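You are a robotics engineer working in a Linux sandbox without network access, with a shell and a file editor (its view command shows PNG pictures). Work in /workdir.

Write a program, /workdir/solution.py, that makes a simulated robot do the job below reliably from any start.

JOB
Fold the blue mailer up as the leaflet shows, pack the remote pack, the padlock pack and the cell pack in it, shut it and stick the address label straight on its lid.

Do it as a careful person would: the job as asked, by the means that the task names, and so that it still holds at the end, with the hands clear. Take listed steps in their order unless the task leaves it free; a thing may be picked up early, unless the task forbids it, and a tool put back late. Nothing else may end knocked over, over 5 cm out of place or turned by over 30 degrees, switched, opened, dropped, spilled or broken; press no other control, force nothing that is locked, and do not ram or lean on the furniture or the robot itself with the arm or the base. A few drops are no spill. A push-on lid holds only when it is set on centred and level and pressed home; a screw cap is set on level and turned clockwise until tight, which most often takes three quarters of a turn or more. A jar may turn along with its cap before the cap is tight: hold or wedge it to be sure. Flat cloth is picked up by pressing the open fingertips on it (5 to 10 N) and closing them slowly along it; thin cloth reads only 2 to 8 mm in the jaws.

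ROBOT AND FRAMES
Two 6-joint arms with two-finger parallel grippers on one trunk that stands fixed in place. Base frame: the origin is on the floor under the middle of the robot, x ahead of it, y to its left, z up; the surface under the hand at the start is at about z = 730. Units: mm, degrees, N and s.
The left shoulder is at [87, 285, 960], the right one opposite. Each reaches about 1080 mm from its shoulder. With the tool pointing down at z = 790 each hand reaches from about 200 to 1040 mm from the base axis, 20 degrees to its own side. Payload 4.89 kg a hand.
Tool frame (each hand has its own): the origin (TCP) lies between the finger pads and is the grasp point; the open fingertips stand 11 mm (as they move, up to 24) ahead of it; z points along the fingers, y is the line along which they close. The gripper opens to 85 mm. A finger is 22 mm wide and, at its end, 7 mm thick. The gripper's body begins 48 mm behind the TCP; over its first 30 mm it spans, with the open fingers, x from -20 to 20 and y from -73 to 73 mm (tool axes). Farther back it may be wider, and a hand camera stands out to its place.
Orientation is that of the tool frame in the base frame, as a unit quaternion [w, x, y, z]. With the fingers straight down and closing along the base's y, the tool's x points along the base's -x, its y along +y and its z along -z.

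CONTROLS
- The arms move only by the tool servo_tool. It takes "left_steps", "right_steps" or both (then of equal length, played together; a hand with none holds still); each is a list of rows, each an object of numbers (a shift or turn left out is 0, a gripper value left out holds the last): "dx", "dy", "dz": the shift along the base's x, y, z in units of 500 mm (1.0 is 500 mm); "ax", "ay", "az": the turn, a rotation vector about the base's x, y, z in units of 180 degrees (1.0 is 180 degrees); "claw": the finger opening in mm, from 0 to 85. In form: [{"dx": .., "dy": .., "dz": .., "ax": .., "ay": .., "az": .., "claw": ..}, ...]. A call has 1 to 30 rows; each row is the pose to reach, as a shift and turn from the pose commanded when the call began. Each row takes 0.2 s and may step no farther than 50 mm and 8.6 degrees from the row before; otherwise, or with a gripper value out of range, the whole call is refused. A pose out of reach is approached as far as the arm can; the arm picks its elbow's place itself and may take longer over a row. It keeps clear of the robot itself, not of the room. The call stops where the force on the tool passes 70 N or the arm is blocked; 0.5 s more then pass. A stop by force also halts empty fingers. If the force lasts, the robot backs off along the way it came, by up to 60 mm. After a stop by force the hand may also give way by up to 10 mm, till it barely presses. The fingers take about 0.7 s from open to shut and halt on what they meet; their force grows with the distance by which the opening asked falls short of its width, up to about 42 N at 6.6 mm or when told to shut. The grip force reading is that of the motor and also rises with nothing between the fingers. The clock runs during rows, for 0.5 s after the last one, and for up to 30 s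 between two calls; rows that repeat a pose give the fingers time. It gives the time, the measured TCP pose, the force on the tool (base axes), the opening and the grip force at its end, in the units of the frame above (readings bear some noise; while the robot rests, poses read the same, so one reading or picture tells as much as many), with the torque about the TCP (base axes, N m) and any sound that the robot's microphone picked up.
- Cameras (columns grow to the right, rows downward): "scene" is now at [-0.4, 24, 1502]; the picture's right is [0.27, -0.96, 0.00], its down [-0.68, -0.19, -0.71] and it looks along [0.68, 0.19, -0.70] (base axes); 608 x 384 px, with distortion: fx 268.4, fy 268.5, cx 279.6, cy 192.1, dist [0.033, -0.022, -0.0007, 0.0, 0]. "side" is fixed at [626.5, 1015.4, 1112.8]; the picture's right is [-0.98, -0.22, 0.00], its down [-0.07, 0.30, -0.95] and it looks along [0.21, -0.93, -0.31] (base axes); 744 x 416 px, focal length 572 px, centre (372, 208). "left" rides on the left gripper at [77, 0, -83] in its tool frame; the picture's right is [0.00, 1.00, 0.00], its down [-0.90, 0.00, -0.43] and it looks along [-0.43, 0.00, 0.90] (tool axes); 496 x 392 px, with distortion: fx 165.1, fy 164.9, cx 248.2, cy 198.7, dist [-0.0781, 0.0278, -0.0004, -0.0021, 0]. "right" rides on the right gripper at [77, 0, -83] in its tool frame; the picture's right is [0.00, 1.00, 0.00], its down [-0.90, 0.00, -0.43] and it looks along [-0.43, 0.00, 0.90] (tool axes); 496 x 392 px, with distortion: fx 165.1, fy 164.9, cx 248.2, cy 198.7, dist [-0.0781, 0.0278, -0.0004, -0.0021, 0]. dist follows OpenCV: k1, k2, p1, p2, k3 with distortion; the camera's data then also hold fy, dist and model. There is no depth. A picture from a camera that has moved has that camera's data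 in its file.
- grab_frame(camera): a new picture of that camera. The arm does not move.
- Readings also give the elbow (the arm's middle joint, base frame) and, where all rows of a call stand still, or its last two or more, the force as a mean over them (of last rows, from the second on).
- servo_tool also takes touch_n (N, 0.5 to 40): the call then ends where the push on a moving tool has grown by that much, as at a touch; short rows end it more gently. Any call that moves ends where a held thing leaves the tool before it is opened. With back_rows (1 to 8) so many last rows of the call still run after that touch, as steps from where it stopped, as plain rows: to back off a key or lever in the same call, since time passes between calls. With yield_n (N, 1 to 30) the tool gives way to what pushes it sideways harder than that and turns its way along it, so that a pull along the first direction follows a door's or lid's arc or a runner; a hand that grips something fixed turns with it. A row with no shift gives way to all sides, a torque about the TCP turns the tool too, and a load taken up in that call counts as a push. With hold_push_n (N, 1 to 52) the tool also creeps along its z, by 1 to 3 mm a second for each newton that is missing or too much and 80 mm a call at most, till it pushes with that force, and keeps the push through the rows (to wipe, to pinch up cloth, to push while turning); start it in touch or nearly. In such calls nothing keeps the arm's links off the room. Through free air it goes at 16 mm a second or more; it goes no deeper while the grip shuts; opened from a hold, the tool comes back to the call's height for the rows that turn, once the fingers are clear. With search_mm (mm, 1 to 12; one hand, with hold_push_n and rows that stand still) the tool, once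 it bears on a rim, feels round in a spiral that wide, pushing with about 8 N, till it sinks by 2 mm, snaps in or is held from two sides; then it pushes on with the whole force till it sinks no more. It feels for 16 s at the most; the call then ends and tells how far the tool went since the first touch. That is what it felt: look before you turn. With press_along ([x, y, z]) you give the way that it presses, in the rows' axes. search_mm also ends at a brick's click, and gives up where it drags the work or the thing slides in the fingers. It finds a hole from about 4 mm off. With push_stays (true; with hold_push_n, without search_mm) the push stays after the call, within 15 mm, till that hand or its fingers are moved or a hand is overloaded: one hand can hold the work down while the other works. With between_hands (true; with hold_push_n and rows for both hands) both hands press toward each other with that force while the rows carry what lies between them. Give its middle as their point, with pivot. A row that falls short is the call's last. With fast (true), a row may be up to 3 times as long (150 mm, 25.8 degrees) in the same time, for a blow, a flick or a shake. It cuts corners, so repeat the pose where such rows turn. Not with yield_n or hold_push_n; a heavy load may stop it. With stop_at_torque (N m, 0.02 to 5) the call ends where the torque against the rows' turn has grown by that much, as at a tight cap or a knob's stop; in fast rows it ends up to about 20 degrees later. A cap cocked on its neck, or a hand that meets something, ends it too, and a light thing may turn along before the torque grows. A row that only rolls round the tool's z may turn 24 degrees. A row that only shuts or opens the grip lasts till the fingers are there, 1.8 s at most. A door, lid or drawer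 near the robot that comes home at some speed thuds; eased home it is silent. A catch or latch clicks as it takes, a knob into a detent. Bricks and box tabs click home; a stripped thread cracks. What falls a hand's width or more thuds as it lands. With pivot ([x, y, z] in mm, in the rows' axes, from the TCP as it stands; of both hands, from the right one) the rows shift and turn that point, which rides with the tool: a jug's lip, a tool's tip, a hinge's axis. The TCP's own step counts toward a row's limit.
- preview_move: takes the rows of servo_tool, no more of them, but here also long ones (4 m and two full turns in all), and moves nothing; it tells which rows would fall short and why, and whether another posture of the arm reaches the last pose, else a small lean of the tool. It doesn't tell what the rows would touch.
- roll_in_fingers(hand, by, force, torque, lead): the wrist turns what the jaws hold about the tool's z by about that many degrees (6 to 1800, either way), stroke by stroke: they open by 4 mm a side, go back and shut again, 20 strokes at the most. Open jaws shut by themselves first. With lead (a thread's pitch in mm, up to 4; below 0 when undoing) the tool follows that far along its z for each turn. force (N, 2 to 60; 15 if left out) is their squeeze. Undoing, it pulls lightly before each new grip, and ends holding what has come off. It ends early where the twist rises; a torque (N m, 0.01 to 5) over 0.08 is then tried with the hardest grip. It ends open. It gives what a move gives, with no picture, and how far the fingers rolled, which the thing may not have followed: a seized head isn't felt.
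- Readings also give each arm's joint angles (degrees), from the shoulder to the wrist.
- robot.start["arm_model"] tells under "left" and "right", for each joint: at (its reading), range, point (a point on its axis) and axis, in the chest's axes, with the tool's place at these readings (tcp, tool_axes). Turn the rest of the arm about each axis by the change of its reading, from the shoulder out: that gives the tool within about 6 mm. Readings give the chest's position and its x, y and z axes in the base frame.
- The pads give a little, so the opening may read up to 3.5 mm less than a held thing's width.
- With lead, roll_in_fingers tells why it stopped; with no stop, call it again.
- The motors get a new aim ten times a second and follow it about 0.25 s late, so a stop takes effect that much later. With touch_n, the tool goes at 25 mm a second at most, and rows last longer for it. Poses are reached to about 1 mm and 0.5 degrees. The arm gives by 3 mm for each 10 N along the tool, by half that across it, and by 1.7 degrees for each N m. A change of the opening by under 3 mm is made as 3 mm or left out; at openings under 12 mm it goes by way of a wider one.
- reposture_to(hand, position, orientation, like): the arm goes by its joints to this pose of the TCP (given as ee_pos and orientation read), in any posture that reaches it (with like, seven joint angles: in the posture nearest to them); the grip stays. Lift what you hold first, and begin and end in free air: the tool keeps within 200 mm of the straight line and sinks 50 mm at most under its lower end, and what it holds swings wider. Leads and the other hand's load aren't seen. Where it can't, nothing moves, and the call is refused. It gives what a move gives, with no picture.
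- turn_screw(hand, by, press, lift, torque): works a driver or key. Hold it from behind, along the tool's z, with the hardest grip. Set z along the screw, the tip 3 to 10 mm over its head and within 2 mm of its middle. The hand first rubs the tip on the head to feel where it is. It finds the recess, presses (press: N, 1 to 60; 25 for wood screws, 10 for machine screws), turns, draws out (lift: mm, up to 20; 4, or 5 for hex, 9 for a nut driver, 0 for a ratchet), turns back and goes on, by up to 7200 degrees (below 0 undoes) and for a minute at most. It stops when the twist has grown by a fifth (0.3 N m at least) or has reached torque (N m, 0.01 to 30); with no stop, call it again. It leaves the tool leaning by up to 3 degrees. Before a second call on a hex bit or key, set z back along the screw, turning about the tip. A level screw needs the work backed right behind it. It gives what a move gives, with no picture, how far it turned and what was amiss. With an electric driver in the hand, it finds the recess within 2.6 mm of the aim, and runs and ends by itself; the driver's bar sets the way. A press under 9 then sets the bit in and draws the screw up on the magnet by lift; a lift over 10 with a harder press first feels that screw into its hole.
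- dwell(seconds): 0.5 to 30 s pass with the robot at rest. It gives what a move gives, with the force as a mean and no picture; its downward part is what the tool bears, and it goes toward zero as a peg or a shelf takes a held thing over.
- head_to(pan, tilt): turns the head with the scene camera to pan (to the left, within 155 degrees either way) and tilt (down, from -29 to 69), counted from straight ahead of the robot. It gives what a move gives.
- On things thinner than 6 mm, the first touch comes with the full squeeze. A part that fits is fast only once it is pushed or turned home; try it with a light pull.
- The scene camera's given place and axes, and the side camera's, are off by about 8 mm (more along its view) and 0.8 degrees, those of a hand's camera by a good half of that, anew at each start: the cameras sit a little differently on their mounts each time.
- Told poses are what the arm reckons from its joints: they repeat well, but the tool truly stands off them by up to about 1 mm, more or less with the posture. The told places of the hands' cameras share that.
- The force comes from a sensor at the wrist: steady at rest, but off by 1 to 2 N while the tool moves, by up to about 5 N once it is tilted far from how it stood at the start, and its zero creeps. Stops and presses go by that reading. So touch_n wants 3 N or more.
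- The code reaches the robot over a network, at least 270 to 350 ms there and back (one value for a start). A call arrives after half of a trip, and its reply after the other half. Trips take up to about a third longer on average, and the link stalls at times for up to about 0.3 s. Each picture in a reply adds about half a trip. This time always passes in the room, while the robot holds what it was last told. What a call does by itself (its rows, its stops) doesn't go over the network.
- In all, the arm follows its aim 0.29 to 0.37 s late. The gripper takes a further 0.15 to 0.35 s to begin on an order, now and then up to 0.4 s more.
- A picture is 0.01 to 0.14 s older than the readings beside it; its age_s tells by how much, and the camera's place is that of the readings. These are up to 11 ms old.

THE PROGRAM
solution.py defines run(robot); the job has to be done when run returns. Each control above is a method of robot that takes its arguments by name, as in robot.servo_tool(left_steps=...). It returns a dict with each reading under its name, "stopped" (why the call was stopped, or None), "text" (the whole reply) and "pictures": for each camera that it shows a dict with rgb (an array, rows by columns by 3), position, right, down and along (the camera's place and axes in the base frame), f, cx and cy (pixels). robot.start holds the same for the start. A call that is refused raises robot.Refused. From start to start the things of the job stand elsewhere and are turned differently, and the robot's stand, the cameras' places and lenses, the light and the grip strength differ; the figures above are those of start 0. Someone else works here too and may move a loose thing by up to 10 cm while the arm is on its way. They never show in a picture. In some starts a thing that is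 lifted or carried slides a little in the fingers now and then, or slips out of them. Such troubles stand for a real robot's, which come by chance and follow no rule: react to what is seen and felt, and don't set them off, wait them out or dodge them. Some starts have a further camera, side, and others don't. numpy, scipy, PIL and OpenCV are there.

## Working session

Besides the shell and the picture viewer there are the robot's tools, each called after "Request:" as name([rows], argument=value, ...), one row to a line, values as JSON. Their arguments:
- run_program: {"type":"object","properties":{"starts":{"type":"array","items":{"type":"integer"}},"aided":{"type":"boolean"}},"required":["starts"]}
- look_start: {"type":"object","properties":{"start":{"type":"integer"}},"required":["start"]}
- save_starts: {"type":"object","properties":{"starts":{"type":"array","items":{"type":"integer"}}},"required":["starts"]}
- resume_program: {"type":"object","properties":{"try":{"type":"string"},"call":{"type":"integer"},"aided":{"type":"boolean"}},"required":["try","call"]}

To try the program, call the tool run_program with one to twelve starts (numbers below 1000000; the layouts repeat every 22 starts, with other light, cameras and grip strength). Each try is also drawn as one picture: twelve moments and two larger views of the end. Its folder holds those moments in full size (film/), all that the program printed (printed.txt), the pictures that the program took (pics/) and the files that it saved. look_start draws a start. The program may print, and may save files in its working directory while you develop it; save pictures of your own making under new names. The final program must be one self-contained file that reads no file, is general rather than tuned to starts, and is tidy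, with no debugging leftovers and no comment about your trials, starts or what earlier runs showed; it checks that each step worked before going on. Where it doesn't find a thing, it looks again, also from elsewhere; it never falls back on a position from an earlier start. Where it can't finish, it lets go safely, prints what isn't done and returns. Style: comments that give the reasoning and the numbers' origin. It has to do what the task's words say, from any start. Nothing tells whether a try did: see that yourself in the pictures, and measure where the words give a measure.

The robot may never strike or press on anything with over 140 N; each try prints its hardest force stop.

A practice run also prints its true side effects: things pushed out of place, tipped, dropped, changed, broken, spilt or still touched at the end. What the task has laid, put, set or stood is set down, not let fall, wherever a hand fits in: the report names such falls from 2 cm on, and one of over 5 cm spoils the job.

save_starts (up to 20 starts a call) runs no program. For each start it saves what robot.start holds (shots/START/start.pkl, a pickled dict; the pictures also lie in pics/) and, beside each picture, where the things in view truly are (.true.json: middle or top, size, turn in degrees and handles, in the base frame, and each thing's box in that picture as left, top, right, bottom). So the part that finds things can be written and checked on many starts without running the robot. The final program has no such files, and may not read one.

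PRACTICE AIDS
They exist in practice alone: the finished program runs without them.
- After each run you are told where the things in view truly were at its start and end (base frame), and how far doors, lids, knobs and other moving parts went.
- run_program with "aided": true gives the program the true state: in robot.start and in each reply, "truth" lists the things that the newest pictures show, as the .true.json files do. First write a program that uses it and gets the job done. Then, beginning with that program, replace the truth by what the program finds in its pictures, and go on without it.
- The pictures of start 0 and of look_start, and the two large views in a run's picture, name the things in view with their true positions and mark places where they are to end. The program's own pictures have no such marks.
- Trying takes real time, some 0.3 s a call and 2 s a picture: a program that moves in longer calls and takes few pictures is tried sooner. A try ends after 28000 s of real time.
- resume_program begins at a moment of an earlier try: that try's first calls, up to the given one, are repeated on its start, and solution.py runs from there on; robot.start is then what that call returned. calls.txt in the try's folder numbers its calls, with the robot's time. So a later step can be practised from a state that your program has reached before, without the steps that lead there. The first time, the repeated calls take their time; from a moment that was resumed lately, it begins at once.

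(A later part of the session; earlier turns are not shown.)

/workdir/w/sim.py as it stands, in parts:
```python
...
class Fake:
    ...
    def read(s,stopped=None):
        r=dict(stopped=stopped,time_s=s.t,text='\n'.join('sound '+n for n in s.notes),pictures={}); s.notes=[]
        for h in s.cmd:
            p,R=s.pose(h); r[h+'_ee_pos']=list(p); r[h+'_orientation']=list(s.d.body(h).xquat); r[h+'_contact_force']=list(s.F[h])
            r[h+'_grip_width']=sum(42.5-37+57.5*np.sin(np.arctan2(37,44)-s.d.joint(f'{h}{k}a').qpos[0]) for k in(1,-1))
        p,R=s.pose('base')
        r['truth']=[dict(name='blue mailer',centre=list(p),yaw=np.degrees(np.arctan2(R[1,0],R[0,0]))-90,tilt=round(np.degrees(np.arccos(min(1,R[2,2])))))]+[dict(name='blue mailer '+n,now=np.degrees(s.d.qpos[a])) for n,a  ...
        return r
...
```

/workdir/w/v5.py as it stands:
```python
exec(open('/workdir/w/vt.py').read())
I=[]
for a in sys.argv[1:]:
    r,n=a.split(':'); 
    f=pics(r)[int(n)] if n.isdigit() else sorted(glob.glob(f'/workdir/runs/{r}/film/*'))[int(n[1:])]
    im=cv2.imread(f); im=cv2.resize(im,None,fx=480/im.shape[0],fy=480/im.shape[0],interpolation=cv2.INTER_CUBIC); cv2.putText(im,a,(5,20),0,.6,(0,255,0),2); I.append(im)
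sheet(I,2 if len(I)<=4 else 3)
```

Request:
run_program(starts=[156,172,154], aided=true)

```text
start 156: the program ran to its end; ended at 880 s after 438 calls; force stops 0; side effects: none; picture: runs/074_start156/film.png
truly, at the start (base frame, mm): blue mailer middle [773.0, 171.0, 731.0], turned -91.0 degrees; remote pack middle [723.0, -89.0, 739.0], turned -84.0 degrees; blue mailer inside top [777.0, 171.0, 733.0], turned -91.0 degrees; padlock pack middle [910.0, 0.0, 738.0], turned 45.0 degrees; cell pack middle [658.0, 10.0, 738.0], turned -90.0 degrees; address label middle [926.0, 446.0, 806.0], turned -72.0 degrees; blue mailer left front ear middle [694.0, 285.0, 731.0], turned to -0.0 degrees (shut 90.0, open 0.0); green lead middle [727.0, -170.0, 734.0]; blue mailer left inner wall middle [777.0, 365.0, 731.0], turned to -0.0 degrees (shut 90.0, open 0.0); blue mailer left wall top middle [776.0, 331.0, 731.0], turned to -0.0 degrees (shut 90.0, open 0.0); black lead middle [727.0, -275.0, 734.0]; blue mailer left outer wall middle [776.0, 296.0, 731.0], turned to -0.0 degrees (shut 90.0, open 0.0); blue mailer front wall middle [690.0, 173.0, 731.0], turned to 0.0 degrees (shut 90.0, open 0.0); blue mailer right inner wall middle [769.0, -23.0, 731.0], turned to -0.0 degrees (shut 90.0, open 0.0); blue mailer right front ear middle [689.0, 60.0, 731.0], turned to -0.0 degrees (shut 90.0, open 0.0); green plug middle [828.0, -144.0, 737.0], turned -90.0 degrees
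truly, at the end (base frame, mm): blue mailer middle [685.0, 220.0, 731.0], turned -89.0 degrees; remote pack middle [689.0, 268.0, 742.0], turned -89.0 degrees; blue mailer inside top [689.0, 220.0, 733.0], turned -89.0 degrees; padlock pack middle [693.0, 171.0, 741.0], turned -88.0 degrees; cell pack middle [689.0, 217.0, 741.0], turned -88.0 degrees; address label middle [685.0, 223.0, 794.0], turned -88.0 degrees; blue mailer left wall top middle [683.0, 310.0, 794.0], turned to 91.3 degrees (shut 90.0, open 0.0); blue mailer left front ear middle [653.0, 309.0, 762.0], turned to 89.4 degrees (shut 90.0, open 0.0); blue mailer left outer wall middle [682.0, 313.0, 763.0], turned to 89.6 degrees (shut 90.0, open 0.0); blue mailer left lid wing middle [684.0, 301.0, 769.0], turned to 92.7 degrees (shut 90.0, open 0.0); blue mailer left inner wall middle [683.0, 306.0, 764.0], turned to 88.1 degrees (shut 90.0, open 0.0); blue mailer left back ear middle [711.0, 311.0, 761.0], turned to 89.5 degrees (shut 90.0, open 0.0); white lead middle [727.0, -380.0, 734.0]; blue mailer lid middle [685.0, 220.0, 792.0], turned to 91.5 degrees (shut 90.0, open 0.0); black lead middle [727.0, -275.0, 734.0]; blue mailer front wall middle [633.0, 219.0, 763.0], turned to 89.2 degrees (shut 90.0, open 0.0)
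truly, parts that move: blue mailer left front ear turns from 90 (shut) to 0 (open) degrees: -0 at the start, -0 to 172 on the way, 89.4 at the end; blue mailer left inner wall turns from 90 (shut) to 0 (open) degrees: -0 at the start, -0 to 109.6 on the way, 88.1 at the end; blue mailer left wall top turns from 90 (shut) to 0 (open) degrees: -0 at the start, -0 to 99.1 on the way, 91.3 at the end; blue mailer left outer wall turns from 90 (shut) to 0 (open) degrees: -0 at the start, -0 to 90.4 on the way, 89.6 at the end; blue mailer front wall turns from 90 (shut) to 0 (open) degrees: 0 at the start, 0 to 97.1 on the way, 89.2 at the end; blue mailer right inner wall turns from 90 (shut) to 0 (open) degrees: -0 at the start, -0 to 99 on the way, 86.7 at the end; blue mailer right front ear turns from 90 (shut) to 0 (open) degrees: -0 at the start, -0 to 172 on the way, 89.4 at the end; blue mailer back wall turns from 90 (shut) to 0 (open) degrees: -0 at the start, -0 to 148.6 on the way, 91.2 at the end
The label lies 4 mm from the middle of the lid, turned by 0 degrees.
The mailer is folded, packed, shut and labelled.

start 172: the program ran to its end; ended at 870 s after 437 calls; force stops 0; side effects: none; picture: runs/074_start172/film.png
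truly, at the start (base frame, mm): blue mailer middle [720.0, 237.0, 731.0], turned -75.0 degrees; remote pack middle [879.0, 20.0, 739.0], turned -121.0 degrees; blue mailer inside top [724.0, 238.0, 733.0], turned -75.0 degrees; padlock pack middle [779.0, -25.0, 738.0], turned -76.0 degrees; cell pack middle [967.0, 62.0, 738.0], turned 1.0 degrees; address label middle [878.0, 468.0, 806.0], turned -76.0 degrees; blue mailer left front ear middle [612.0, 324.0, 731.0], turned to -0.0 degrees (shut 90.0, open 0.0); green lead middle [727.0, -120.0, 734.0]; blue mailer left inner wall middle [669.0, 424.0, 731.0], turned to -0.0 degrees (shut 90.0, open 0.0); blue mailer left wall top middle [678.0, 391.0, 731.0], turned to -0.0 degrees (shut 90.0, open 0.0); blue mailer left outer wall middle [688.0, 357.0, 731.0], turned to -0.0 degrees (shut 90.0, open 0.0); black lead middle [727.0, -225.0, 734.0]; green plug middle [828.0, -94.0, 737.0], turned -90.0 degrees; green plug middle [828.0, -146.0, 737.0], turned -90.0 degrees; blue mailer right front ear middle [672.0, 107.0, 731.0], turned to -0.0 degrees (shut 90.0, open 0.0); blue mailer front wall middle [641.0, 215.0, 731.0], turned to 0.0 degrees (shut 90.0, open 0.0)
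truly, at the end (base frame, mm): blue mailer middle [685.0, 218.0, 731.0], turned -90.0 degrees; remote pack middle [690.0, 265.0, 742.0], turned -89.0 degrees; blue mailer inside top [689.0, 218.0, 733.0], turned -90.0 degrees; padlock pack middle [691.0, 170.0, 741.0], turned -89.0 degrees; cell pack middle [690.0, 215.0, 741.0], turned -89.0 degrees; address label middle [689.0, 222.0, 794.0], turned -89.0 degrees; blue mailer left wall top middle [684.0, 308.0, 794.0], turned to 93.0 degrees (shut 90.0, open 0.0); blue mailer left front ear middle [655.0, 308.0, 762.0], turned to 89.4 degrees (shut 90.0, open 0.0); blue mailer left outer wall middle [684.0, 311.0, 763.0], turned to 89.6 degrees (shut 90.0, open 0.0); blue mailer left lid wing middle [686.0, 298.0, 769.0], turned to 93.8 degrees (shut 90.0, open 0.0); blue mailer left inner wall middle [684.0, 304.0, 763.0], turned to 86.3 degrees (shut 90.0, open 0.0); blue mailer left back ear middle [713.0, 308.0, 761.0], turned to 89.5 degrees (shut 90.0, open 0.0); white lead middle [726.0, -330.0, 734.0]; blue mailer lid middle [685.0, 218.0, 792.0], turned to 91.5 degrees (shut 90.0, open 0.0); blue mailer front wall middle [633.0, 218.0, 763.0], turned to 89.3 degrees (shut 90.0, open 0.0); blue mailer tuck flap middle [636.0, 218.0, 762.0], turned to 88.1 degrees (shut 90.0, open 0.0)
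truly, parts that move: blue mailer left front ear turns from 90 (shut) to 0 (open) degrees: -0 at the start, -0 to 171.4 on the way, 89.4 at the end; blue mailer left inner wall turns from 90 (shut) to 0 (open) degrees: -0 at the start, -0 to 109.5 on the way, 86.3 at the end; blue mailer left wall top turns from 90 (shut) to 0 (open) degrees: -0 at the start, -0 to 99.3 on the way, 93 at the end; blue mailer left outer wall turns from 90 (shut) to 0 (open) degrees: -0 at the start, -0 to 90.4 on the way, 89.6 at the end; blue mailer right front ear turns from 90 (shut) to 0 (open) degrees: -0 at the start, -0 to 172 on the way, 89.4 at the end; blue mailer front wall turns from 90 (shut) to 0 (open) degrees: 0 at the start, 0 to 94.5 on the way, 89.3 at the end; blue mailer left back ear turns from 90 (shut) to 0 (open) degrees: 0 at the start, -12.7 to 172 on the way, 89.5 at the end; blue mailer back wall turns from 90 (shut) to 0 (open) degrees: -0 at the start, -0 to 148.7 on the way, 91.2 at the end
The label lies 4 mm from the middle of the lid, turned by 0 degrees.
The mailer is folded, packed, shut and labelled.

start 154: the program ran to its end; ended at 920 s after 486 calls; force stops 0; side effects: none; picture: runs/074_start154/film.png
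truly, at the start (base frame, mm): blue mailer middle [742.0, 211.0, 731.0], turned -62.0 degrees; remote pack middle [671.0, 32.0, 739.0], turned 67.0 degrees; blue mailer inside top [745.0, 213.0, 733.0], turned -62.0 degrees; padlock pack middle [775.0, -34.0, 738.0], turned 85.0 degrees; cell pack middle [976.0, 58.0, 738.0], turned -58.0 degrees; address label middle [851.0, 463.0, 806.0], turned -62.0 degrees; blue mailer left inner wall middle [651.0, 382.0, 731.0], turned to -0.0 degrees (shut 90.0, open 0.0); blue mailer left wall top middle [667.0, 352.0, 731.0], turned to -0.0 degrees (shut 90.0, open 0.0); blue mailer left outer wall middle [684.0, 322.0, 731.0], turned to -0.0 degrees (shut 90.0, open 0.0); blue mailer left back ear middle [762.0, 349.0, 731.0], turned to 0.0 degrees (shut 90.0, open 0.0); blue mailer left lid wing middle [838.0, 381.0, 731.0], turned to 0.0 degrees (shut 90.0, open 0.0); green lead middle [727.0, -120.0, 734.0]; blue mailer left front ear middle [617.0, 273.0, 731.0], turned to -0.0 degrees (shut 90.0, open 0.0); black lead middle [727.0, -225.0, 734.0]; label feeder middle [905.0, 492.0, 767.0], turned -62.0 degrees; blue mailer back wall middle [815.0, 250.0, 731.0], turned to -0.0 degrees (shut 90.0, open 0.0)
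truly, at the end (base frame, mm): blue mailer middle [687.0, 218.0, 731.0], turned -89.0 degrees; remote pack middle [693.0, 266.0, 742.0], turned 91.0 degrees; blue mailer inside top [691.0, 218.0, 733.0], turned -89.0 degrees; padlock pack middle [695.0, 169.0, 741.0], turned 92.0 degrees; cell pack middle [694.0, 214.0, 741.0], turned -87.0 degrees; address label middle [688.0, 220.0, 794.0], turned -87.0 degrees; blue mailer left wall top middle [686.0, 308.0, 794.0], turned to 94.1 degrees (shut 90.0, open 0.0); blue mailer left front ear middle [657.0, 307.0, 762.0], turned to 89.4 degrees (shut 90.0, open 0.0); blue mailer left outer wall middle [686.0, 311.0, 763.0], turned to 89.6 degrees (shut 90.0, open 0.0); blue mailer left lid wing middle [688.0, 298.0, 769.0], turned to 94.1 degrees (shut 90.0, open 0.0); blue mailer left inner wall middle [686.0, 304.0, 763.0], turned to 85.3 degrees (shut 90.0, open 0.0); blue mailer left back ear middle [714.0, 308.0, 761.0], turned to 89.5 degrees (shut 90.0, open 0.0); white lead middle [726.0, -330.0, 734.0]; blue mailer lid middle [687.0, 218.0, 792.0], turned to 91.5 degrees (shut 90.0, open 0.0); blue mailer front wall middle [635.0, 217.0, 763.0], turned to 89.3 degrees (shut 90.0, open 0.0); blue mailer tuck flap middle [638.0, 217.0, 762.0], turned to 88.1 degrees (shut 90.0, open 0.0)
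truly, parts that move: blue mailer left inner wall turns from 90 (shut) to 0 (open) degrees: -0 at the start, -0 to 107.2 on the way, 85.3 at the end; blue mailer left wall top turns from 90 (shut) to 0 (open) degrees: -0 at the start, -0 to 99.3 on the way, 94.1 at the end; blue mailer left outer wall turns from 90 (shut) to 0 (open) degrees: -0 at the start, -0 to 90.4 on the way, 89.6 at the end; blue mailer left back ear turns from 90 (shut) to 0 (open) degrees: 0 at the start, -12.4 to 172 on the way, 89.5 at the end; blue mailer left lid wing turns from 90 (shut) to 0 (open) degrees: 0 at the start, 0 to 163.4 on the way, 94.1 at the end; blue mailer left front ear turns from 90 (shut) to 0 (open) degrees: -0 at the start, -0 to 172 on the way, 89.4 at the end; blue mailer back wall turns from 90 (shut) to 0 (open) degrees: -0 at the start, -0 to 148.6 on the way, 91.2 at the end; blue mailer lid turns from 90 (shut) to 0 (open) degrees: -0 at the start, -48.1 to 91.5 on the way, 91.5 at the end
Could not clear the work place: the padlock pack is not in the right hand.
The label lies 4 mm from the middle of the lid, turned by 2 degrees.
The mailer is folded, packed, shut and labelled.
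```

```bash
cd /workdir; for s in 156 172 154; do echo "== $s"; sed -n '/== 7 /,/== 8 /p' runs/074_start$s/log.txt | grep -E "set_down|put_in|see#|EXC" | cut -c1-190 | tail -7; grep -E "EXC" runs/074_start$s/log.txt | cut -c1-200; done; cat p/7_label.py
```

```text
== 156
  see#310 cel 0.96 err(-0.1,0.1,0.6)
  see#310 cel 0.96 err(-0.1,0.1,0.6)
#319 set_down8 R(4,-3,24)w36 cell(4,-2,27,0,0)
#320 set_down11 R(4,-3,25)w39 cell(4,-2,11,0,0)
#321 set_down12 R(4,-3,39)w39
#322 put_in18 R(4,-3,89)w43
  see#324 cel 0.78 err(-0.9,-1.0,-0.9)
== 172
  see#310 cel 0.98 err(0.0,1.1,-0.1)
  see#310 cel 0.98 err(0.0,1.1,-0.1)
#319 set_down8 R(5,-3,25)w36 cell(4,-4,27,0,0)
#320 set_down11 R(5,-3,25)w39 cell(4,-4,11,0,0)
#321 set_down12 R(5,-3,39)w39
#322 put_in18 R(5,-3,90)w43
  see#324 cel 0.68 err(1.3,2.1,-0.9)
== 154
  see#359 cel 0.96 err(0.1,-0.4,0.2)
  see#359 cel 0.96 err(0.0,-0.3,-0.1)
#368 set_down8 R(5,-2,24)w36 cell(5,-2,26,0,0)
#369 set_down11 R(4,-2,25)w39 cell(5,-2,11,1,0)
#370 set_down12 R(5,-2,39)w39
#371 put_in18 R(4,-2,89)w43
  see#373 cel 0.48 err(-3.3,0.5,-0.4)
EXC Trouble('the padlock pack is not in the right hand') @ carry:1635 < picked:1617 < __enter__:141 < park:1658


# ---------------------------------------------------------------- labelling

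DEPTH = 10      # how far the label's near edge goes in between the fingers
CORNER = 36     # how far left of its middle they hold it: it peels only from an end, and a finger is 22 mm wide
PITCH = 35      # their slope while they hold it; any flatter and their links would meet the lid
TOP = WALL + BOARD      # the shut lid's upper face


class Sloping:
    """The label in the hand, in a sloping plane through this point; its state counts within that plane."""

    def __init__(self, R, p):
        self.R, self.p = R, p

    def faces(self, state):
        return [(face, self.R @ R, self.p + self.R @ (p - (0, 0, TABLE))) for face, R, p in LABEL.faces(state)]


class Labelling:
    """The leaflet's step 8: the label goes in the middle of the lid, its long side across."""

    def __init__(self, scene):
        self.scene, self.arms = scene, scene.arms
        self.begun = False

    @staticmethod
    def grip(frame, u, z, opening=0):
        return frame.tip((u, CORNER, z), ry(PITCH - 90) @ ACROSS, opening)

    def find(self):
        """The label's state on its feeder, from a search of the table and a close look."""
        scene = self.scene
        for place in ((780, 450, 260), (720, 540, 280), (800, 330, 300)):
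            view = scene.view_from(LEFT, ROOM.tip(place, ry(-15) @ DOWN, 85))
            state, sure = scene.table.find(LABEL, 'white', [view], FEEDER)
            for _ in range(3 * (sure > .4)):
                view = scene.view_from(LEFT, Frame(state).tip((-30, 0, 64), ry(-20) @ DOWN, 85))
                before, (state, sure) = state, scene.table.locate(LABEL, 'white', [view], state, 100)
                if sure < .5:
                    break
                if apart(state, before) < 20:
                    return state
        raise Trouble('the address label was not found')

    def take(self):
        """Pinch a corner of the edge that overhangs the feeder, and peel the label off upward."""
        arms, frame, u = self.arms, Frame(self.find()), DEPTH - LABEL.size[0] / 2
        arms.move(LEFT, [self.grip(frame, *p, 30) for p in ((-70, 54), (-55, 16), (-40, 4))])
        arms.move(LEFT, self.grip(frame, u, .5, 30), step=10, wait=3)
        unloaded = arms.force(LEFT)[2]
        arms.move(LEFT, self.grip(frame, u, .5), wait=5)
        arms.move(LEFT, self.grip(frame, u, 9), step=4, wait=3, loaded=True)
        if arms.force(LEFT)[2] < unloaded - 5:      # half of the feeder's weight is about 11 N
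            arms.move(LEFT, self.grip(frame, u, .5), step=3, wait=1)
            raise Trouble('the label clings to its feeder')
        arms.move(LEFT, self.grip(frame, u, 54), step=6, loaded=True)

    def hold_over(self, frame, u, z):
        """Hold the label over the lid and measure with the right camera how it sits in the fingers. Returns the
        function that gives the hand's poses, corrected for that."""
        scene, slope = self.scene, frame.R @ ry(PITCH)

        def middle(u, z):
            return frame.p + frame.R @ (u, 0, z) + slope[:, 0] * (LABEL.size[0] / 2 - DEPTH)
        self.arms.move(LEFT, [self.grip(frame, u, z + 30), self.grip(frame, u, z)], step=20, wait=1, loaded=True)
        shape = Sloping(slope, middle(u, z))
        for place in ((55, -10, TOP + 90), (40, 15, TOP + 80)):
            view = scene.view_from(RIGHT, scene.frame(RIGHT).tip(place, rx(-20) @ ACROSS, 85))
            shade = shade_of('white', view, scene.table)
            shade = cv2.morphologyEx(shade, cv2.MORPH_CLOSE, disc(7))       # fills in the print
            seat, share = max((fit(shape, dict(x=0, y=y, yaw=yaw), [view], [shade], dict(x=10, y=15, yaw=15),
                                   reaches=(12, 8, 5, 3, 2, 2), dim=0) for y in (0, -12, 12) for yaw in (0, -15, 15)),
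                              key=lambda t: t[1])
            if share > .45:
                break
        else:
            raise Trouble('the label does not show in the left hand')
        undo = slope @ rz(-seat['yaw']) @ slope.T

        def corrected(u, z, opening=0):
            p, R, _ = self.grip(frame, u, z, opening)
            return middle(u, z) + undo @ (p - middle(u, z) - slope @ (seat['x'], seat['y'], 0)), undo @ R, opening
        return corrected

    def on_lid(self):
        """How the label lies on the lid (u, v, turn), or None if it isn't there."""
        scene = self.scene
        view = scene.look(RIGHT, station=in_front)
        frame = scene.frame()
        state, sure = scene.table.locate(LABEL, 'white', [view], {**frame.state(0, 0), 'z': TOP}, 40)
        return (*frame.local(placed(state)[1])[:2], wrap(state['yaw'] - scene.box['yaw'], 180)) if sure > .5 else None

    def transfer(self, push):
        """Set the label's far edge on the lid, pin it there with the right hand, and draw the left hand off it;
        it clings to the open fingers. They shut again at once, in case it has come along."""
        arms, frame, free = self.arms, self.scene.frame(), LABEL.size[0] - DEPTH
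        arms.move(RIGHT, standby(self.scene.frame(RIGHT)))
        # The fingers' ends when the far edge touches; the lid's middle is 2 mm behind the bottom's.
        u, z = 2 + LABEL.size[0] / 2 - free * cosd(PITCH), TOP + free * sind(PITCH)
        grip = self.hold_over(frame, u, z + 15)

        def pin(v, z):      # nearly in line with the left fingers, so that their pull doesn't turn the label
            return frame.tip((18, CORNER + v, TOP + z), rx(25) @ ry(10) @ rz(90) @ DOWN, 0, (-11, 0, 0))
        arms.move(RIGHT, pin(-90, 70))
        arms.move(LEFT, grip(u, z + 15), wait=1, loaded=True)
        arms.move(LEFT, grip(u, z), step=5, wait=1, loaded=True)
        # Going lower swings the label down about its far edge, and leaves room for the lower finger to open.
        u, z = u - 3, TOP + 12
        arms.move(LEFT, grip(u, z), step=3, wait=1)
        arms.move(RIGHT, [pin(-10, 25), pin(-10, 6)], wait=2)
        arms.move(RIGHT, pin(-10, 6), wait=5, hold_push_n=push, push_stays=True)
        arms.move(LEFT, grip(u, z, 13), wait=4)
        arms.move(LEFT, [grip(u - back, z, 13) for back in (8, 16, 40)], step=4)
        arms.move(LEFT, grip(u - 40, z), wait=3)
        arms.move(LEFT, [grip(u - 46, z + 50), (*standby(frame)[:2], 0)])
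        arms.lift_off(RIGHT, pin(-10, 40))

    def lay(self):
        self.arms.move(LEFT, REST[LEFT])
        if self.begun and self.on_lid():
            return
        self.take()
        self.begun = True
        self.scene.look(RIGHT, station=in_front)
        for push in (8, 12, 12):    # the label clings with about as much as a 4 N pin holds
            self.transfer(push)
            if self.on_lid():
                return
        raise Trouble('the label does not lie on the lid')

    def press(self):
        """Dab the label down in its middle and toward its corners, with a press that the lid bears."""
        arms, lying = self.arms, self.on_lid()
        if not lying:
            raise Trouble('the label does not lie on the lid')
        frame = Frame(self.scene.frame().state(*lying))
        for u, v in ((0, 0), (10, -32), (-10, -32), (-10, 32), (10, 32)):
            def dab(z):
                return frame.tip((u, v, TOP + z), ry(-5) @ rx(10) @ DOWN, 0)
            arms.move(RIGHT, dab(20), wait=3)
            arms.move(RIGHT, dab(5), step=8)
            arms.move(RIGHT, dab(5), wait=6, hold_push_n=7)
            arms.lift_off(RIGHT, dab(20))
        u, v, turn = self.on_lid() or lying
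        print(f'The label lies {np.hypot(u - 2, v):.0f} mm from the middle of the lid, turned by {turn:.0f} degrees.')
```

```bash
cd /workdir && grep -n "def locate" -A22 p/2_vision.py; grep -n "^def shade_of" -A32 p/2_vision.py; grep -n "^def search" -A36 p/2_vision.py; sed -e "s/o+=f' {nm\[:3\]} {Frame(got).local(placed(st)\[1\])\[1\]:.1f}\/{wrap(st\[\"yaw\"\]-got\[\"yaw\"\],180):.0f}'/o+=f' {nm[:3]} {sure:.2f}'/" w/t6.py > w/t22.py; for r in 070 064 074; do python w/t22.py $r | grep cel | sed 's/.*box dv=[^ ]* [^ ]*//' | tr '\n' '|'; echo; done; python w/v5.py 074_start154:373 074_start156:324
```

```text
310:    def locate(self, block, colour, views, state, radius):
311-        """The block's state within `radius` mm of this one, at any turn, and how sure that is (0 to 1)."""
312-        middle = placed(state)[1]
313-        views = [view for view in views if np.isfinite(view.at(view.bright, middle))]
314-        views = sorted(views, key=lambda view: np.linalg.norm(view.told[0] - middle))[:3]
315-        if not views:
316-            return state, 0.0
317-        # Closing by 10 mm fills in the print and the barcode sticker and leaves the outline as it is.
318-        shades = [cv2.morphologyEx(shade_of(colour, view, self), cv2.MORPH_CLOSE,
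319-                                   disc(1 + 10 * view.focal[0] / ((middle - view.told[0]) @ view.told[1][:, 2])))
320-                  for view in views]
321-        state, _ = search(block, state, views, shades, radius, range(-90, 90, 10))
322-        # Glare pales a colour, so take the thing's own level as 1.
323-        shades = [shade / np.float32(np.clip(np.percentile(np.r_[shade[view.mask(block.faces(state)) > 0], 0], 60),
324-                                             .5, 1.5)) for view, shade in zip(views, shades)]
325-        # The sides may be too dark to show their colour, so the top alone is tried as well.
326-        length, width, height = block.size
327-        lifted = state.get('z', 0)
328-        tries = [fit(shape, {**state, 'z': z}, views, shades, dict(x=15, y=15, yaw=15), reaches=(5, 3, 2, 2), dim=0)
329-                 for shape, z in ((block, lifted), (Block(length, width, 0), lifted + height))]
330-        state, share = max(tries, key=lambda t: t[1])
331-        return {**state, 'z': lifted, 'yaw': wrap(state['yaw'], 180)}, share
332-
197:def shade_of(colour, view, table):
198-    """About 1 on a thing of this colour and 0 elsewhere. Against the table's (1, 1, 1), white paper reads
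199-    about (1.1, 1.3, 1.8), the yellow pack (1.1, 1.1, 0.5) and the green one (0.4, 1.0, 0.7)."""
200-    r, g, b = relative_colours(view, table)
201-    level = cv2.GaussianBlur(g, (0, 0), 1.5) + .1
202-    green = (g - r - 2 * np.maximum(b - g, 0)) / level / .45
203-    # In glare the yellow pack burns out in red and green alike, which the redder table does not.
204-    red8, green8, blue8 = cv2.split(view.rgb)
205-    burnt = np.clip(np.minimum.reduce([(red8 - 230) / 10, (green8 - red8 + 17) / 14, (green8 - blue8 - 15) / 20]), 0, 1)
206-    shade = {'white': np.minimum((b - r) / level / .35, (r - .4) / .6), 'green': green,
207-             'yellow': np.maximum((g - b) / level / .3 - 2 * np.maximum(green - .35, 0), burnt)}[colour]
208-    return np.float32(np.clip(shade, 0, 1.5))
209-
210-
211-def disc(radius):
212-    return cv2.getStructuringElement(cv2.MORPH_ELLIPSE, (2 * int(radius) + 1,) * 2)
213-
214-
215-def bare_wood(view, table):
216-    """The pixels that show the table's top. A grey case lit by the table has the wood's hue at a third of its
217-    brightness, so deep shadow has to count as a thing, and so has a thin dark line."""
218-    r, g, b = (cv2.GaussianBlur(c, (0, 0), .7) for c in relative_colours(view, table))
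219-    dark = np.maximum(.45, .7 * cv2.morphologyEx(g, cv2.MORPH_CLOSE, disc(3)))
220-    wood = (np.abs(b - r) < .22 * g) & (np.abs(g - r) < .17 * g) & (g > dark)
221-    # In strong light wood burns out to any pale colour. Unlike a pale thing, it does so by degrees: so a bright,
222-    # smooth patch that has the wood's colour in some part is wood all over.
223-    rough = np.max([cv2.morphologyEx(cv2.GaussianBlur(c, (0, 0), .8), cv2.MORPH_GRADIENT, disc(1)) for c in (r, g, b)],
224-                   axis=0)
225-    _, patch = cv2.connectedComponents(np.uint8((rough < .04) & (np.minimum(r, g) > .9)), connectivity=4)
226-    share = np.bincount(patch.ravel(), wood.ravel()) / np.bincount(patch.ravel())
227-    return wood | ((patch > 0) & (share[patch] > .05))
228-
229-
146:def search(shape, state, views, shades, radius, turns):
147-    """The best place within `radius` mm of the state and at one of these turns from it: where the shade is
148-    high just inside the outline and low just outside it. Returns the state and that contrast (0 to 1)."""
149-    pitch = max(3, radius / 20)
150-    grid = np.arange(-radius, radius + 1, pitch)
151-    shifts = np.stack([*np.meshgrid(grid, grid), np.zeros((len(grid),) * 2)], -1).reshape(-1, 1, 3)
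152-    shades = [cv2.GaussianBlur(np.clip(shade, 0, 1), (0, 0), 1) for shade in shades]
153-    best = -1, state
154-    for turn in turns:
155-        turned = {**state, 'yaw': state['yaw'] + turn}
156-        faces, score, count = shape.faces(turned), np.zeros(len(shifts)), 1
157-        for view, shade in zip(views, shades):
158-            index, _, normal = view.silhouette(faces)
159-            every = len(index) // 70 + 1
160-            if len(index):
161-                xy = view.project(view.rim_points(faces)[index[::every]] + shifts)
162-                gap = normal[::every] * (2 + pitch / 3)
163-                score += np.nansum(sample(shade, xy - gap) - sample(shade, xy + gap), axis=1)
164-                count += len(gap)
165-        k = np.argmax(score)
166-        if score[k] / count > best[0]:
167-            best = score[k] / count, {**turned, 'x': state['x'] + shifts[k, 0, 0], 'y': state['y'] + shifts[k, 0, 1]}
168-    return best[1], best[0]
169-
170-
171-def gauge(state, view, shade, crease, angles):
172-    """The state with that one of the crease's angles at which the mailer covers the most blue and the least
173-    else. The black grippers count for neither."""
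174-    evidence = np.where(view.bright > 45, np.clip(shade, 0, 1) - .5, 0)
175-    tries = [{**state, crease: angle} for angle in angles]
176-    # Where blue shows against blue the picture tells nothing, and a pixel's worth per degree keeps the old angle.
177-    return max(tries, key=lambda t: (view.mask(MAILER.faces(t)) * evidence).sum() - .5 * abs(t[crease] - state[crease]))
178-
179-
180-def blueness(view):
181-    """About 1 on the mailer, whether lit or shaded, and 0 on the table; the table is warm and the board is
182-    the only large cold thing."""
 rem 0.71 pad 0.95 cel 0.74| rem 0.72 pad 0.77 cel 0.51| rem 0.69 pad 0.90 cel 0.66| rem 0.78 pad 0.62 cel 0.59| rem 0.66 pad 0.73 cel 0.52| rem 0.77 pad 0.61 cel 0.64| rem 0.68 pad 0.57 cel 0.47| rem 0.63 pad 0.70 cel 0.63| rem 0.63 pad 0.77 cel 0.77| rem 0.69 pad 0.84 cel 0.66| rem 0.67 pad 0.92 cel 0.61| rem 0.73 pad 0.75 cel 0.82|
 rem 0.74 pad 0.83 cel 0.75| rem 0.77 pad 0.68 cel 0.56| rem 0.72 pad 0.52 cel 0.53| rem 0.69 pad 0.49 cel 0.49| rem 0.65 pad 0.75 cel 0.90| rem 0.69 pad 0.78 cel 0.78| rem 0.75 pad 0.69 cel 0.55| rem 0.61 pad 0.61 cel 0.73| rem 0.67 pad 0.58 cel 0.56| rem 0.77 pad 0.74 cel 0.67|
 rem 0.73 pad 0.62 cel 0.47| rem 0.60 pad 0.79 cel 0.78| rem 0.69 pad 0.74 cel 0.70|
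```

View /workdir/w/m.jpg

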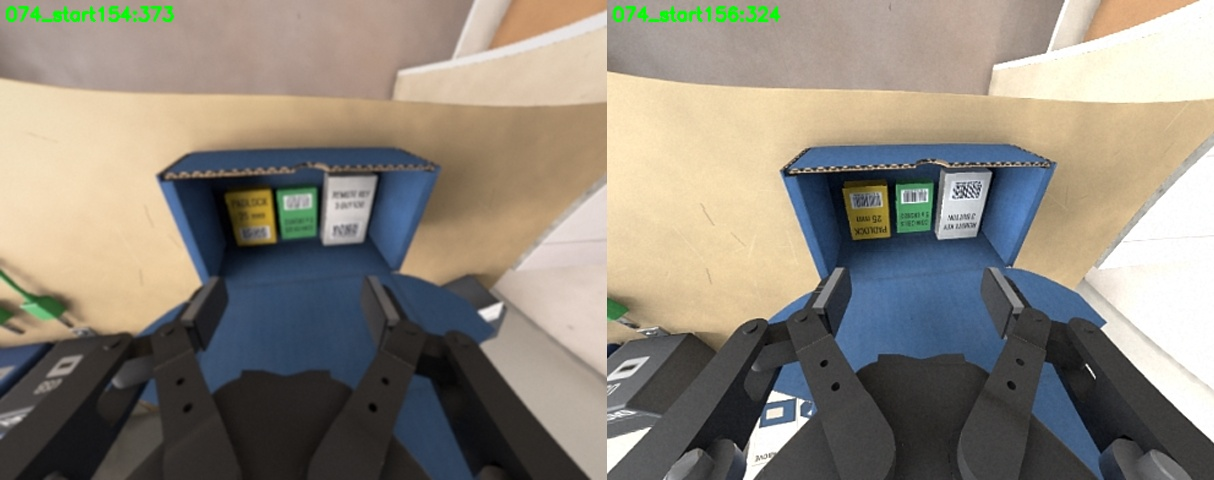

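```bash
cd /workdir && w/build; cp solution.py w/final_v6.py; wc -l solution.py; awk 'length>120' solution.py | wc -l; grep -n -i -E "truth|pickle|RESUME|UPTO|open\(|debug|TODO|start [0-9]|run [0-9]" solution.py; python3 -c "import ast;ast.parse(open('solution.py').read())"; python3 -m pyflakes solution.py 2>/dev/null | head
```

```text
1946 solution.py
0
```

```bash
cd /workdir && diff w/final_v5.py solution.py
```

```text
1334c1334
<         if scene.box['lid'] < 65:
---
>         if scene.box['lid'] < 25:
1335a1336,1337
>         elif scene.box['lid'] < 65:     # a push on the tuck would only shove the mailer away
>             raise Trouble('the lid has sprung back half open')
1383,1384c1385,1386
< # hand from the side walls. The outer packs end within 74 mm of the middle, as the wings come down at 77.5.
< BERTHS = {'remote pack': (28, 50), 'padlock pack': (-28, -53), 'cell pack': (-2, -2)}
---
> # hand from the side walls. The outer packs end within 70 mm of the middle, as the wings come down at 77.5.
> BERTHS = {'remote pack': (28, 47), 'padlock pack': (-28, -50), 'cell pack': (-3, -3)}
1638,1641c1640,1643
<         A finger thickens by 0.4 mm with each millimetre from its end. In the narrow gap between two packs the
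<         fingers therefore stop 5 mm short and barely open, or they would wedge those two apart. A skewed grasp may
<         have caught the pack corner to corner, so the fingers open from where they really are."""
<         arms, (lift, play) = self.arms, (5, 3) if narrow else (-2, 7)
---
>         In the narrow gap between two packs there is no room for the fingers: they would wedge those two out under
>         the lid's wings. There they stop just over them, and the pack slides down its last 15 mm by itself. A skewed
>         grasp may have caught the pack corner to corner, so the fingers open from where they really are."""
>         arms, (lift, play) = self.arms, (15, 3) if narrow else (-2, 7)
1643,1644c1645,1646
<         arms.move(grasp.hand, grasp.pose(state, grasp.shut, lift), step=4, touch_n=4, loaded=True)
<         if arms.tip(grasp.hand)[2] > Frame(state).p[2] + 4 + 11 * sind(grasp.tilt) + 10:
---
>         touched = arms.move(grasp.hand, grasp.pose(state, grasp.shut, lift), step=4, touch_n=4, loaded=True)
>         if touched and arms.tip(grasp.hand)[2] > Frame(state).p[2] + 4 + 11 * sind(grasp.tilt) + 10:
```

Request:
run_program(starts=[158,159,160,161,162,163,164,165,166,167,168,169])

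```text
start 158: the program ran to its end; ended at 1011 s after 547 calls; force stops 0; side effects: none; picture: runs/075_start158/film.png
truly, at the start (base frame, mm): blue mailer middle [753.0, 316.0, 731.0], turned -85.0 degrees; remote pack middle [691.0, 101.0, 739.0], turned -3.0 degrees; blue mailer inside top [757.0, 316.0, 733.0], turned -85.0 degrees; padlock pack middle [770.0, 15.0, 738.0], turned -48.0 degrees; cell pack middle [1008.0, 184.0, 738.0], turned -40.0 degrees; address label middle [940.0, 577.0, 806.0], turned -113.0 degrees; blue mailer left front ear middle [662.0, 421.0, 731.0], turned to -0.0 degrees (shut 90.0, open 0.0); blue mailer left inner wall middle [737.0, 509.0, 731.0], turned to -0.0 degrees (shut 90.0, open 0.0); blue mailer left wall top middle [739.0, 475.0, 731.0], turned to -0.0 degrees (shut 90.0, open 0.0); blue mailer left outer wall middle [742.0, 441.0, 731.0], turned to -0.0 degrees (shut 90.0, open 0.0); green lead middle [777.0, -70.0, 734.0]; blue mailer front wall middle [670.0, 309.0, 731.0], turned to 0.0 degrees (shut 90.0, open 0.0); black lead middle [777.0, -175.0, 734.0]; blue mailer left back ear middle [825.0, 435.0, 731.0], turned to 0.0 degrees (shut 90.0, open 0.0); blue mailer right inner wall middle [769.0, 123.0, 731.0], turned to -0.0 degrees (shut 90.0, open 0.0); blue mailer right front ear middle [681.0, 197.0, 731.0], turned to -0.0 degrees (shut 90.0, open 0.0)
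truly, at the end (base frame, mm): blue mailer middle [721.0, 217.0, 731.0], turned -90.0 degrees; remote pack middle [727.0, 263.0, 742.0], turned -91.0 degrees; blue mailer inside top [725.0, 217.0, 733.0], turned -90.0 degrees; padlock pack middle [726.0, 166.0, 741.0], turned -91.0 degrees; cell pack middle [727.0, 213.0, 741.0], turned -88.0 degrees; address label middle [724.0, 221.0, 794.0], turned -89.0 degrees; blue mailer left wall top middle [721.0, 308.0, 794.0], turned to 91.1 degrees (shut 90.0, open 0.0); blue mailer left front ear middle [692.0, 308.0, 762.0], turned to 89.4 degrees (shut 90.0, open 0.0); blue mailer left outer wall middle [721.0, 311.0, 763.0], turned to 89.6 degrees (shut 90.0, open 0.0); blue mailer left lid wing middle [723.0, 298.0, 769.0], turned to 94.8 degrees (shut 90.0, open 0.0); blue mailer left inner wall middle [721.0, 304.0, 764.0], turned to 88.3 degrees (shut 90.0, open 0.0); blue mailer left back ear middle [750.0, 307.0, 761.0], turned to 89.5 degrees (shut 90.0, open 0.0); blue mailer lid middle [721.0, 217.0, 792.0], turned to 91.5 degrees (shut 90.0, open 0.0); blue mailer front wall middle [669.0, 218.0, 763.0], turned to 89.3 degrees (shut 90.0, open 0.0); blue mailer tuck flap middle [672.0, 218.0, 762.0], turned to 88.1 degrees (shut 90.0, open 0.0); white lead middle [776.0, -280.0, 734.0]
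truly, parts that move: blue mailer left front ear turns from 90 (shut) to 0 (open) degrees: -0 at the start, -0 to 172 on the way, 89.4 at the end; blue mailer left inner wall turns from 90 (shut) to 0 (open) degrees: -0 at the start, -0 to 109.7 on the way, 88.3 at the end; blue mailer left wall top turns from 90 (shut) to 0 (open) degrees: -0 at the start, -0 to 99.3 on the way, 91.1 at the end; blue mailer left outer wall turns from 90 (shut) to 0 (open) degrees: -0 at the start, -0 to 90.4 on the way, 89.6 at the end; blue mailer front wall turns from 90 (shut) to 0 (open) degrees: 0 at the start, 0 to 96.2 on the way, 89.3 at the end; blue mailer left back ear turns from 90 (shut) to 0 (open) degrees: 0 at the start, -12.7 to 172 on the way, 89.5 at the end; blue mailer right inner wall turns from 90 (shut) to 0 (open) degrees: -0 at the start, -0 to 109 on the way, 91.2 at the end; blue mailer right front ear turns from 90 (shut) to 0 (open) degrees: -0 at the start, -0 to 172 on the way, 89.4 at the end
Could not clear the work place: something slipped out of the right hand.
The label lies 4 mm from the middle of the lid, turned by 1 degrees.
The mailer is folded, packed, shut and labelled.

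start 159: the program ran to its end; ended at 940 s after 442 calls; force stops 0; side effects: none; picture: runs/075_start159/film.png
truly, at the start (base frame, mm): blue mailer middle [705.0, 253.0, 731.0], turned -81.0 degrees; remote pack middle [650.0, 16.0, 739.0], turned -17.0 degrees; blue mailer inside top [709.0, 254.0, 733.0], turned -81.0 degrees; padlock pack middle [793.0, -25.0, 738.0], turned -109.0 degrees; cell pack middle [881.0, 30.0, 738.0], turned 25.0 degrees; address label middle [896.0, 514.0, 806.0], turned -102.0 degrees; blue mailer left front ear middle [608.0, 352.0, 731.0], turned to -0.0 degrees (shut 90.0, open 0.0); green lead middle [727.0, -120.0, 734.0]; blue mailer left inner wall middle [676.0, 445.0, 731.0], turned to -0.0 degrees (shut 90.0, open 0.0); black lead middle [727.0, -225.0, 734.0]; blue mailer left wall top middle [681.0, 411.0, 731.0], turned to -0.0 degrees (shut 90.0, open 0.0); blue mailer left outer wall middle [686.0, 377.0, 731.0], turned to -0.0 degrees (shut 90.0, open 0.0); blue mailer right inner wall middle [734.0, 61.0, 731.0], turned to -0.0 degrees (shut 90.0, open 0.0); blue mailer right front ear middle [641.0, 130.0, 731.0], turned to -0.0 degrees (shut 90.0, open 0.0); blue mailer front wall middle [623.0, 241.0, 731.0], turned to 0.0 degrees (shut 90.0, open 0.0); green plug middle [828.0, -94.0, 737.0], turned -90.0 degrees
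truly, at the end (base frame, mm): blue mailer middle [682.0, 216.0, 731.0], turned -90.0 degrees; remote pack middle [688.0, 262.0, 742.0], turned -90.0 degrees; blue mailer inside top [686.0, 216.0, 733.0], turned -90.0 degrees; padlock pack middle [687.0, 165.0, 741.0], turned -89.0 degrees; cell pack middle [688.0, 212.0, 741.0], turned -90.0 degrees; address label middle [684.0, 218.0, 794.0], turned -91.0 degrees; blue mailer left wall top middle [682.0, 306.0, 794.0], turned to 91.0 degrees (shut 90.0, open 0.0); blue mailer left front ear middle [652.0, 306.0, 762.0], turned to 89.4 degrees (shut 90.0, open 0.0); blue mailer left outer wall middle [682.0, 309.0, 763.0], turned to 89.6 degrees (shut 90.0, open 0.0); blue mailer left lid wing middle [683.0, 297.0, 769.0], turned to 91.9 degrees (shut 90.0, open 0.0); blue mailer left inner wall middle [682.0, 302.0, 764.0], turned to 88.3 degrees (shut 90.0, open 0.0); blue mailer left back ear middle [710.0, 306.0, 761.0], turned to 89.5 degrees (shut 90.0, open 0.0); white lead middle [726.0, -330.0, 734.0]; blue mailer lid middle [682.0, 216.0, 792.0], turned to 91.5 degrees (shut 90.0, open 0.0); blue mailer front wall middle [630.0, 215.0, 763.0], turned to 89.3 degrees (shut 90.0, open 0.0); blue mailer tuck flap middle [633.0, 215.0, 762.0], turned to 88.1 degrees (shut 90.0, open 0.0)
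truly, parts that move: blue mailer left front ear turns from 90 (shut) to 0 (open) degrees: -0 at the start, -0 to 172 on the way, 89.4 at the end; blue mailer left inner wall turns from 90 (shut) to 0 (open) degrees: -0 at the start, -0 to 109.4 on the way, 88.3 at the end; blue mailer left wall top turns from 90 (shut) to 0 (open) degrees: -0 at the start, -0 to 99.4 on the way, 91 at the end; blue mailer left outer wall turns from 90 (shut) to 0 (open) degrees: -0 at the start, -0 to 90.4 on the way, 89.6 at the end; blue mailer right inner wall turns from 90 (shut) to 0 (open) degrees: -0 at the start, -0 to 109.5 on the way, 90.9 at the end; blue mailer right front ear turns from 90 (shut) to 0 (open) degrees: -0 at the start, -0 to 172 on the way, 89.4 at the end; blue mailer front wall turns from 90 (shut) to 0 (open) degrees: 0 at the start, 0 to 94.7 on the way, 89.3 at the end; blue mailer back wall turns from 90 (shut) to 0 (open) degrees: -0 at the start, -0 to 149.2 on the way, 91.1 at the end
The label lies 3 mm from the middle of the lid, turned by -2 degrees.
The mailer is folded, packed, shut and labelled.

start 160: the program ran to its end; ended at 904 s after 452 calls; force stops 0; side effects: none; picture: runs/075_start160/film.png
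truly, at the start (base frame, mm): blue mailer middle [719.0, 258.0, 731.0], turned -72.0 degrees; remote pack middle [674.0, -10.0, 739.0], turned 82.0 degrees; blue mailer inside top [722.0, 259.0, 733.0], turned -72.0 degrees; padlock pack middle [832.0, -5.0, 738.0], turned 17.0 degrees; cell pack middle [907.0, 72.0, 738.0], turned -165.0 degrees; address label middle [929.0, 530.0, 806.0], turned -122.0 degrees; blue mailer left inner wall middle [659.0, 443.0, 731.0], turned to -0.0 degrees (shut 90.0, open 0.0); blue mailer left wall top middle [670.0, 410.0, 731.0], turned to -0.0 degrees (shut 90.0, open 0.0); blue mailer left front ear middle [606.0, 340.0, 731.0], turned to -0.0 degrees (shut 90.0, open 0.0); blue mailer left outer wall middle [680.0, 377.0, 731.0], turned to -0.0 degrees (shut 90.0, open 0.0); blue mailer left back ear middle [762.0, 390.0, 731.0], turned to 0.0 degrees (shut 90.0, open 0.0); green lead middle [727.0, -120.0, 734.0]; black lead middle [727.0, -225.0, 734.0]; blue mailer front wall middle [640.0, 233.0, 731.0], turned to 0.0 degrees (shut 90.0, open 0.0); blue mailer left lid wing middle [843.0, 408.0, 731.0], turned to 0.0 degrees (shut 90.0, open 0.0); green plug middle [828.0, -94.0, 737.0], turned -90.0 degrees
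truly, at the end (base frame, mm): blue mailer middle [684.0, 217.0, 731.0], turned -89.0 degrees; remote pack middle [690.0, 263.0, 742.0], turned 91.0 degrees; blue mailer inside top [688.0, 217.0, 733.0], turned -89.0 degrees; padlock pack middle [691.0, 167.0, 741.0], turned 91.0 degrees; cell pack middle [690.0, 212.0, 741.0], turned 91.0 degrees; address label middle [685.0, 218.0, 794.0], turned -86.0 degrees; blue mailer left wall top middle [683.0, 307.0, 794.0], turned to 94.6 degrees (shut 90.0, open 0.0); blue mailer left front ear middle [654.0, 307.0, 762.0], turned to 89.4 degrees (shut 90.0, open 0.0); blue mailer left outer wall middle [683.0, 311.0, 763.0], turned to 89.6 degrees (shut 90.0, open 0.0); blue mailer left lid wing middle [684.0, 298.0, 769.0], turned to 92.4 degrees (shut 90.0, open 0.0); blue mailer left inner wall middle [683.0, 304.0, 763.0], turned to 84.7 degrees (shut 90.0, open 0.0); blue mailer left back ear middle [711.0, 308.0, 761.0], turned to 89.5 degrees (shut 90.0, open 0.0); white lead middle [726.0, -330.0, 734.0]; blue mailer lid middle [684.0, 217.0, 792.0], turned to 91.5 degrees (shut 90.0, open 0.0); blue mailer front wall middle [632.0, 217.0, 763.0], turned to 89.3 degrees (shut 90.0, open 0.0); blue mailer tuck flap middle [635.0, 217.0, 762.0], turned to 88.1 degrees (shut 90.0, open 0.0)
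truly, parts that move: blue mailer left inner wall turns from 90 (shut) to 0 (open) degrees: -0 at the start, -0 to 108.8 on the way, 84.7 at the end; blue mailer left wall top turns from 90 (shut) to 0 (open) degrees: -0 at the start, -0 to 99.3 on the way, 94.6 at the end; blue mailer left front ear turns from 90 (shut) to 0 (open) degrees: -0 at the start, -0 to 171.6 on the way, 89.4 at the end; blue mailer left outer wall turns from 90 (shut) to 0 (open) degrees: -0 at the start, -0 to 90.4 on the way, 89.6 at the end; blue mailer left back ear turns from 90 (shut) to 0 (open) degrees: 0 at the start, -12 to 172 on the way, 89.5 at the end; blue mailer front wall turns from 90 (shut) to 0 (open) degrees: 0 at the start, 0 to 95.9 on the way, 89.3 at the end; blue mailer left lid wing turns from 90 (shut) to 0 (open) degrees: 0 at the start, -1.4 to 161.2 on the way, 92.4 at the end; blue mailer back wall turns from 90 (shut) to 0 (open) degrees: -0 at the start, -0 to 148.4 on the way, 91.1 at the end
The label lies 3 mm from the middle of the lid, turned by 4 degrees.
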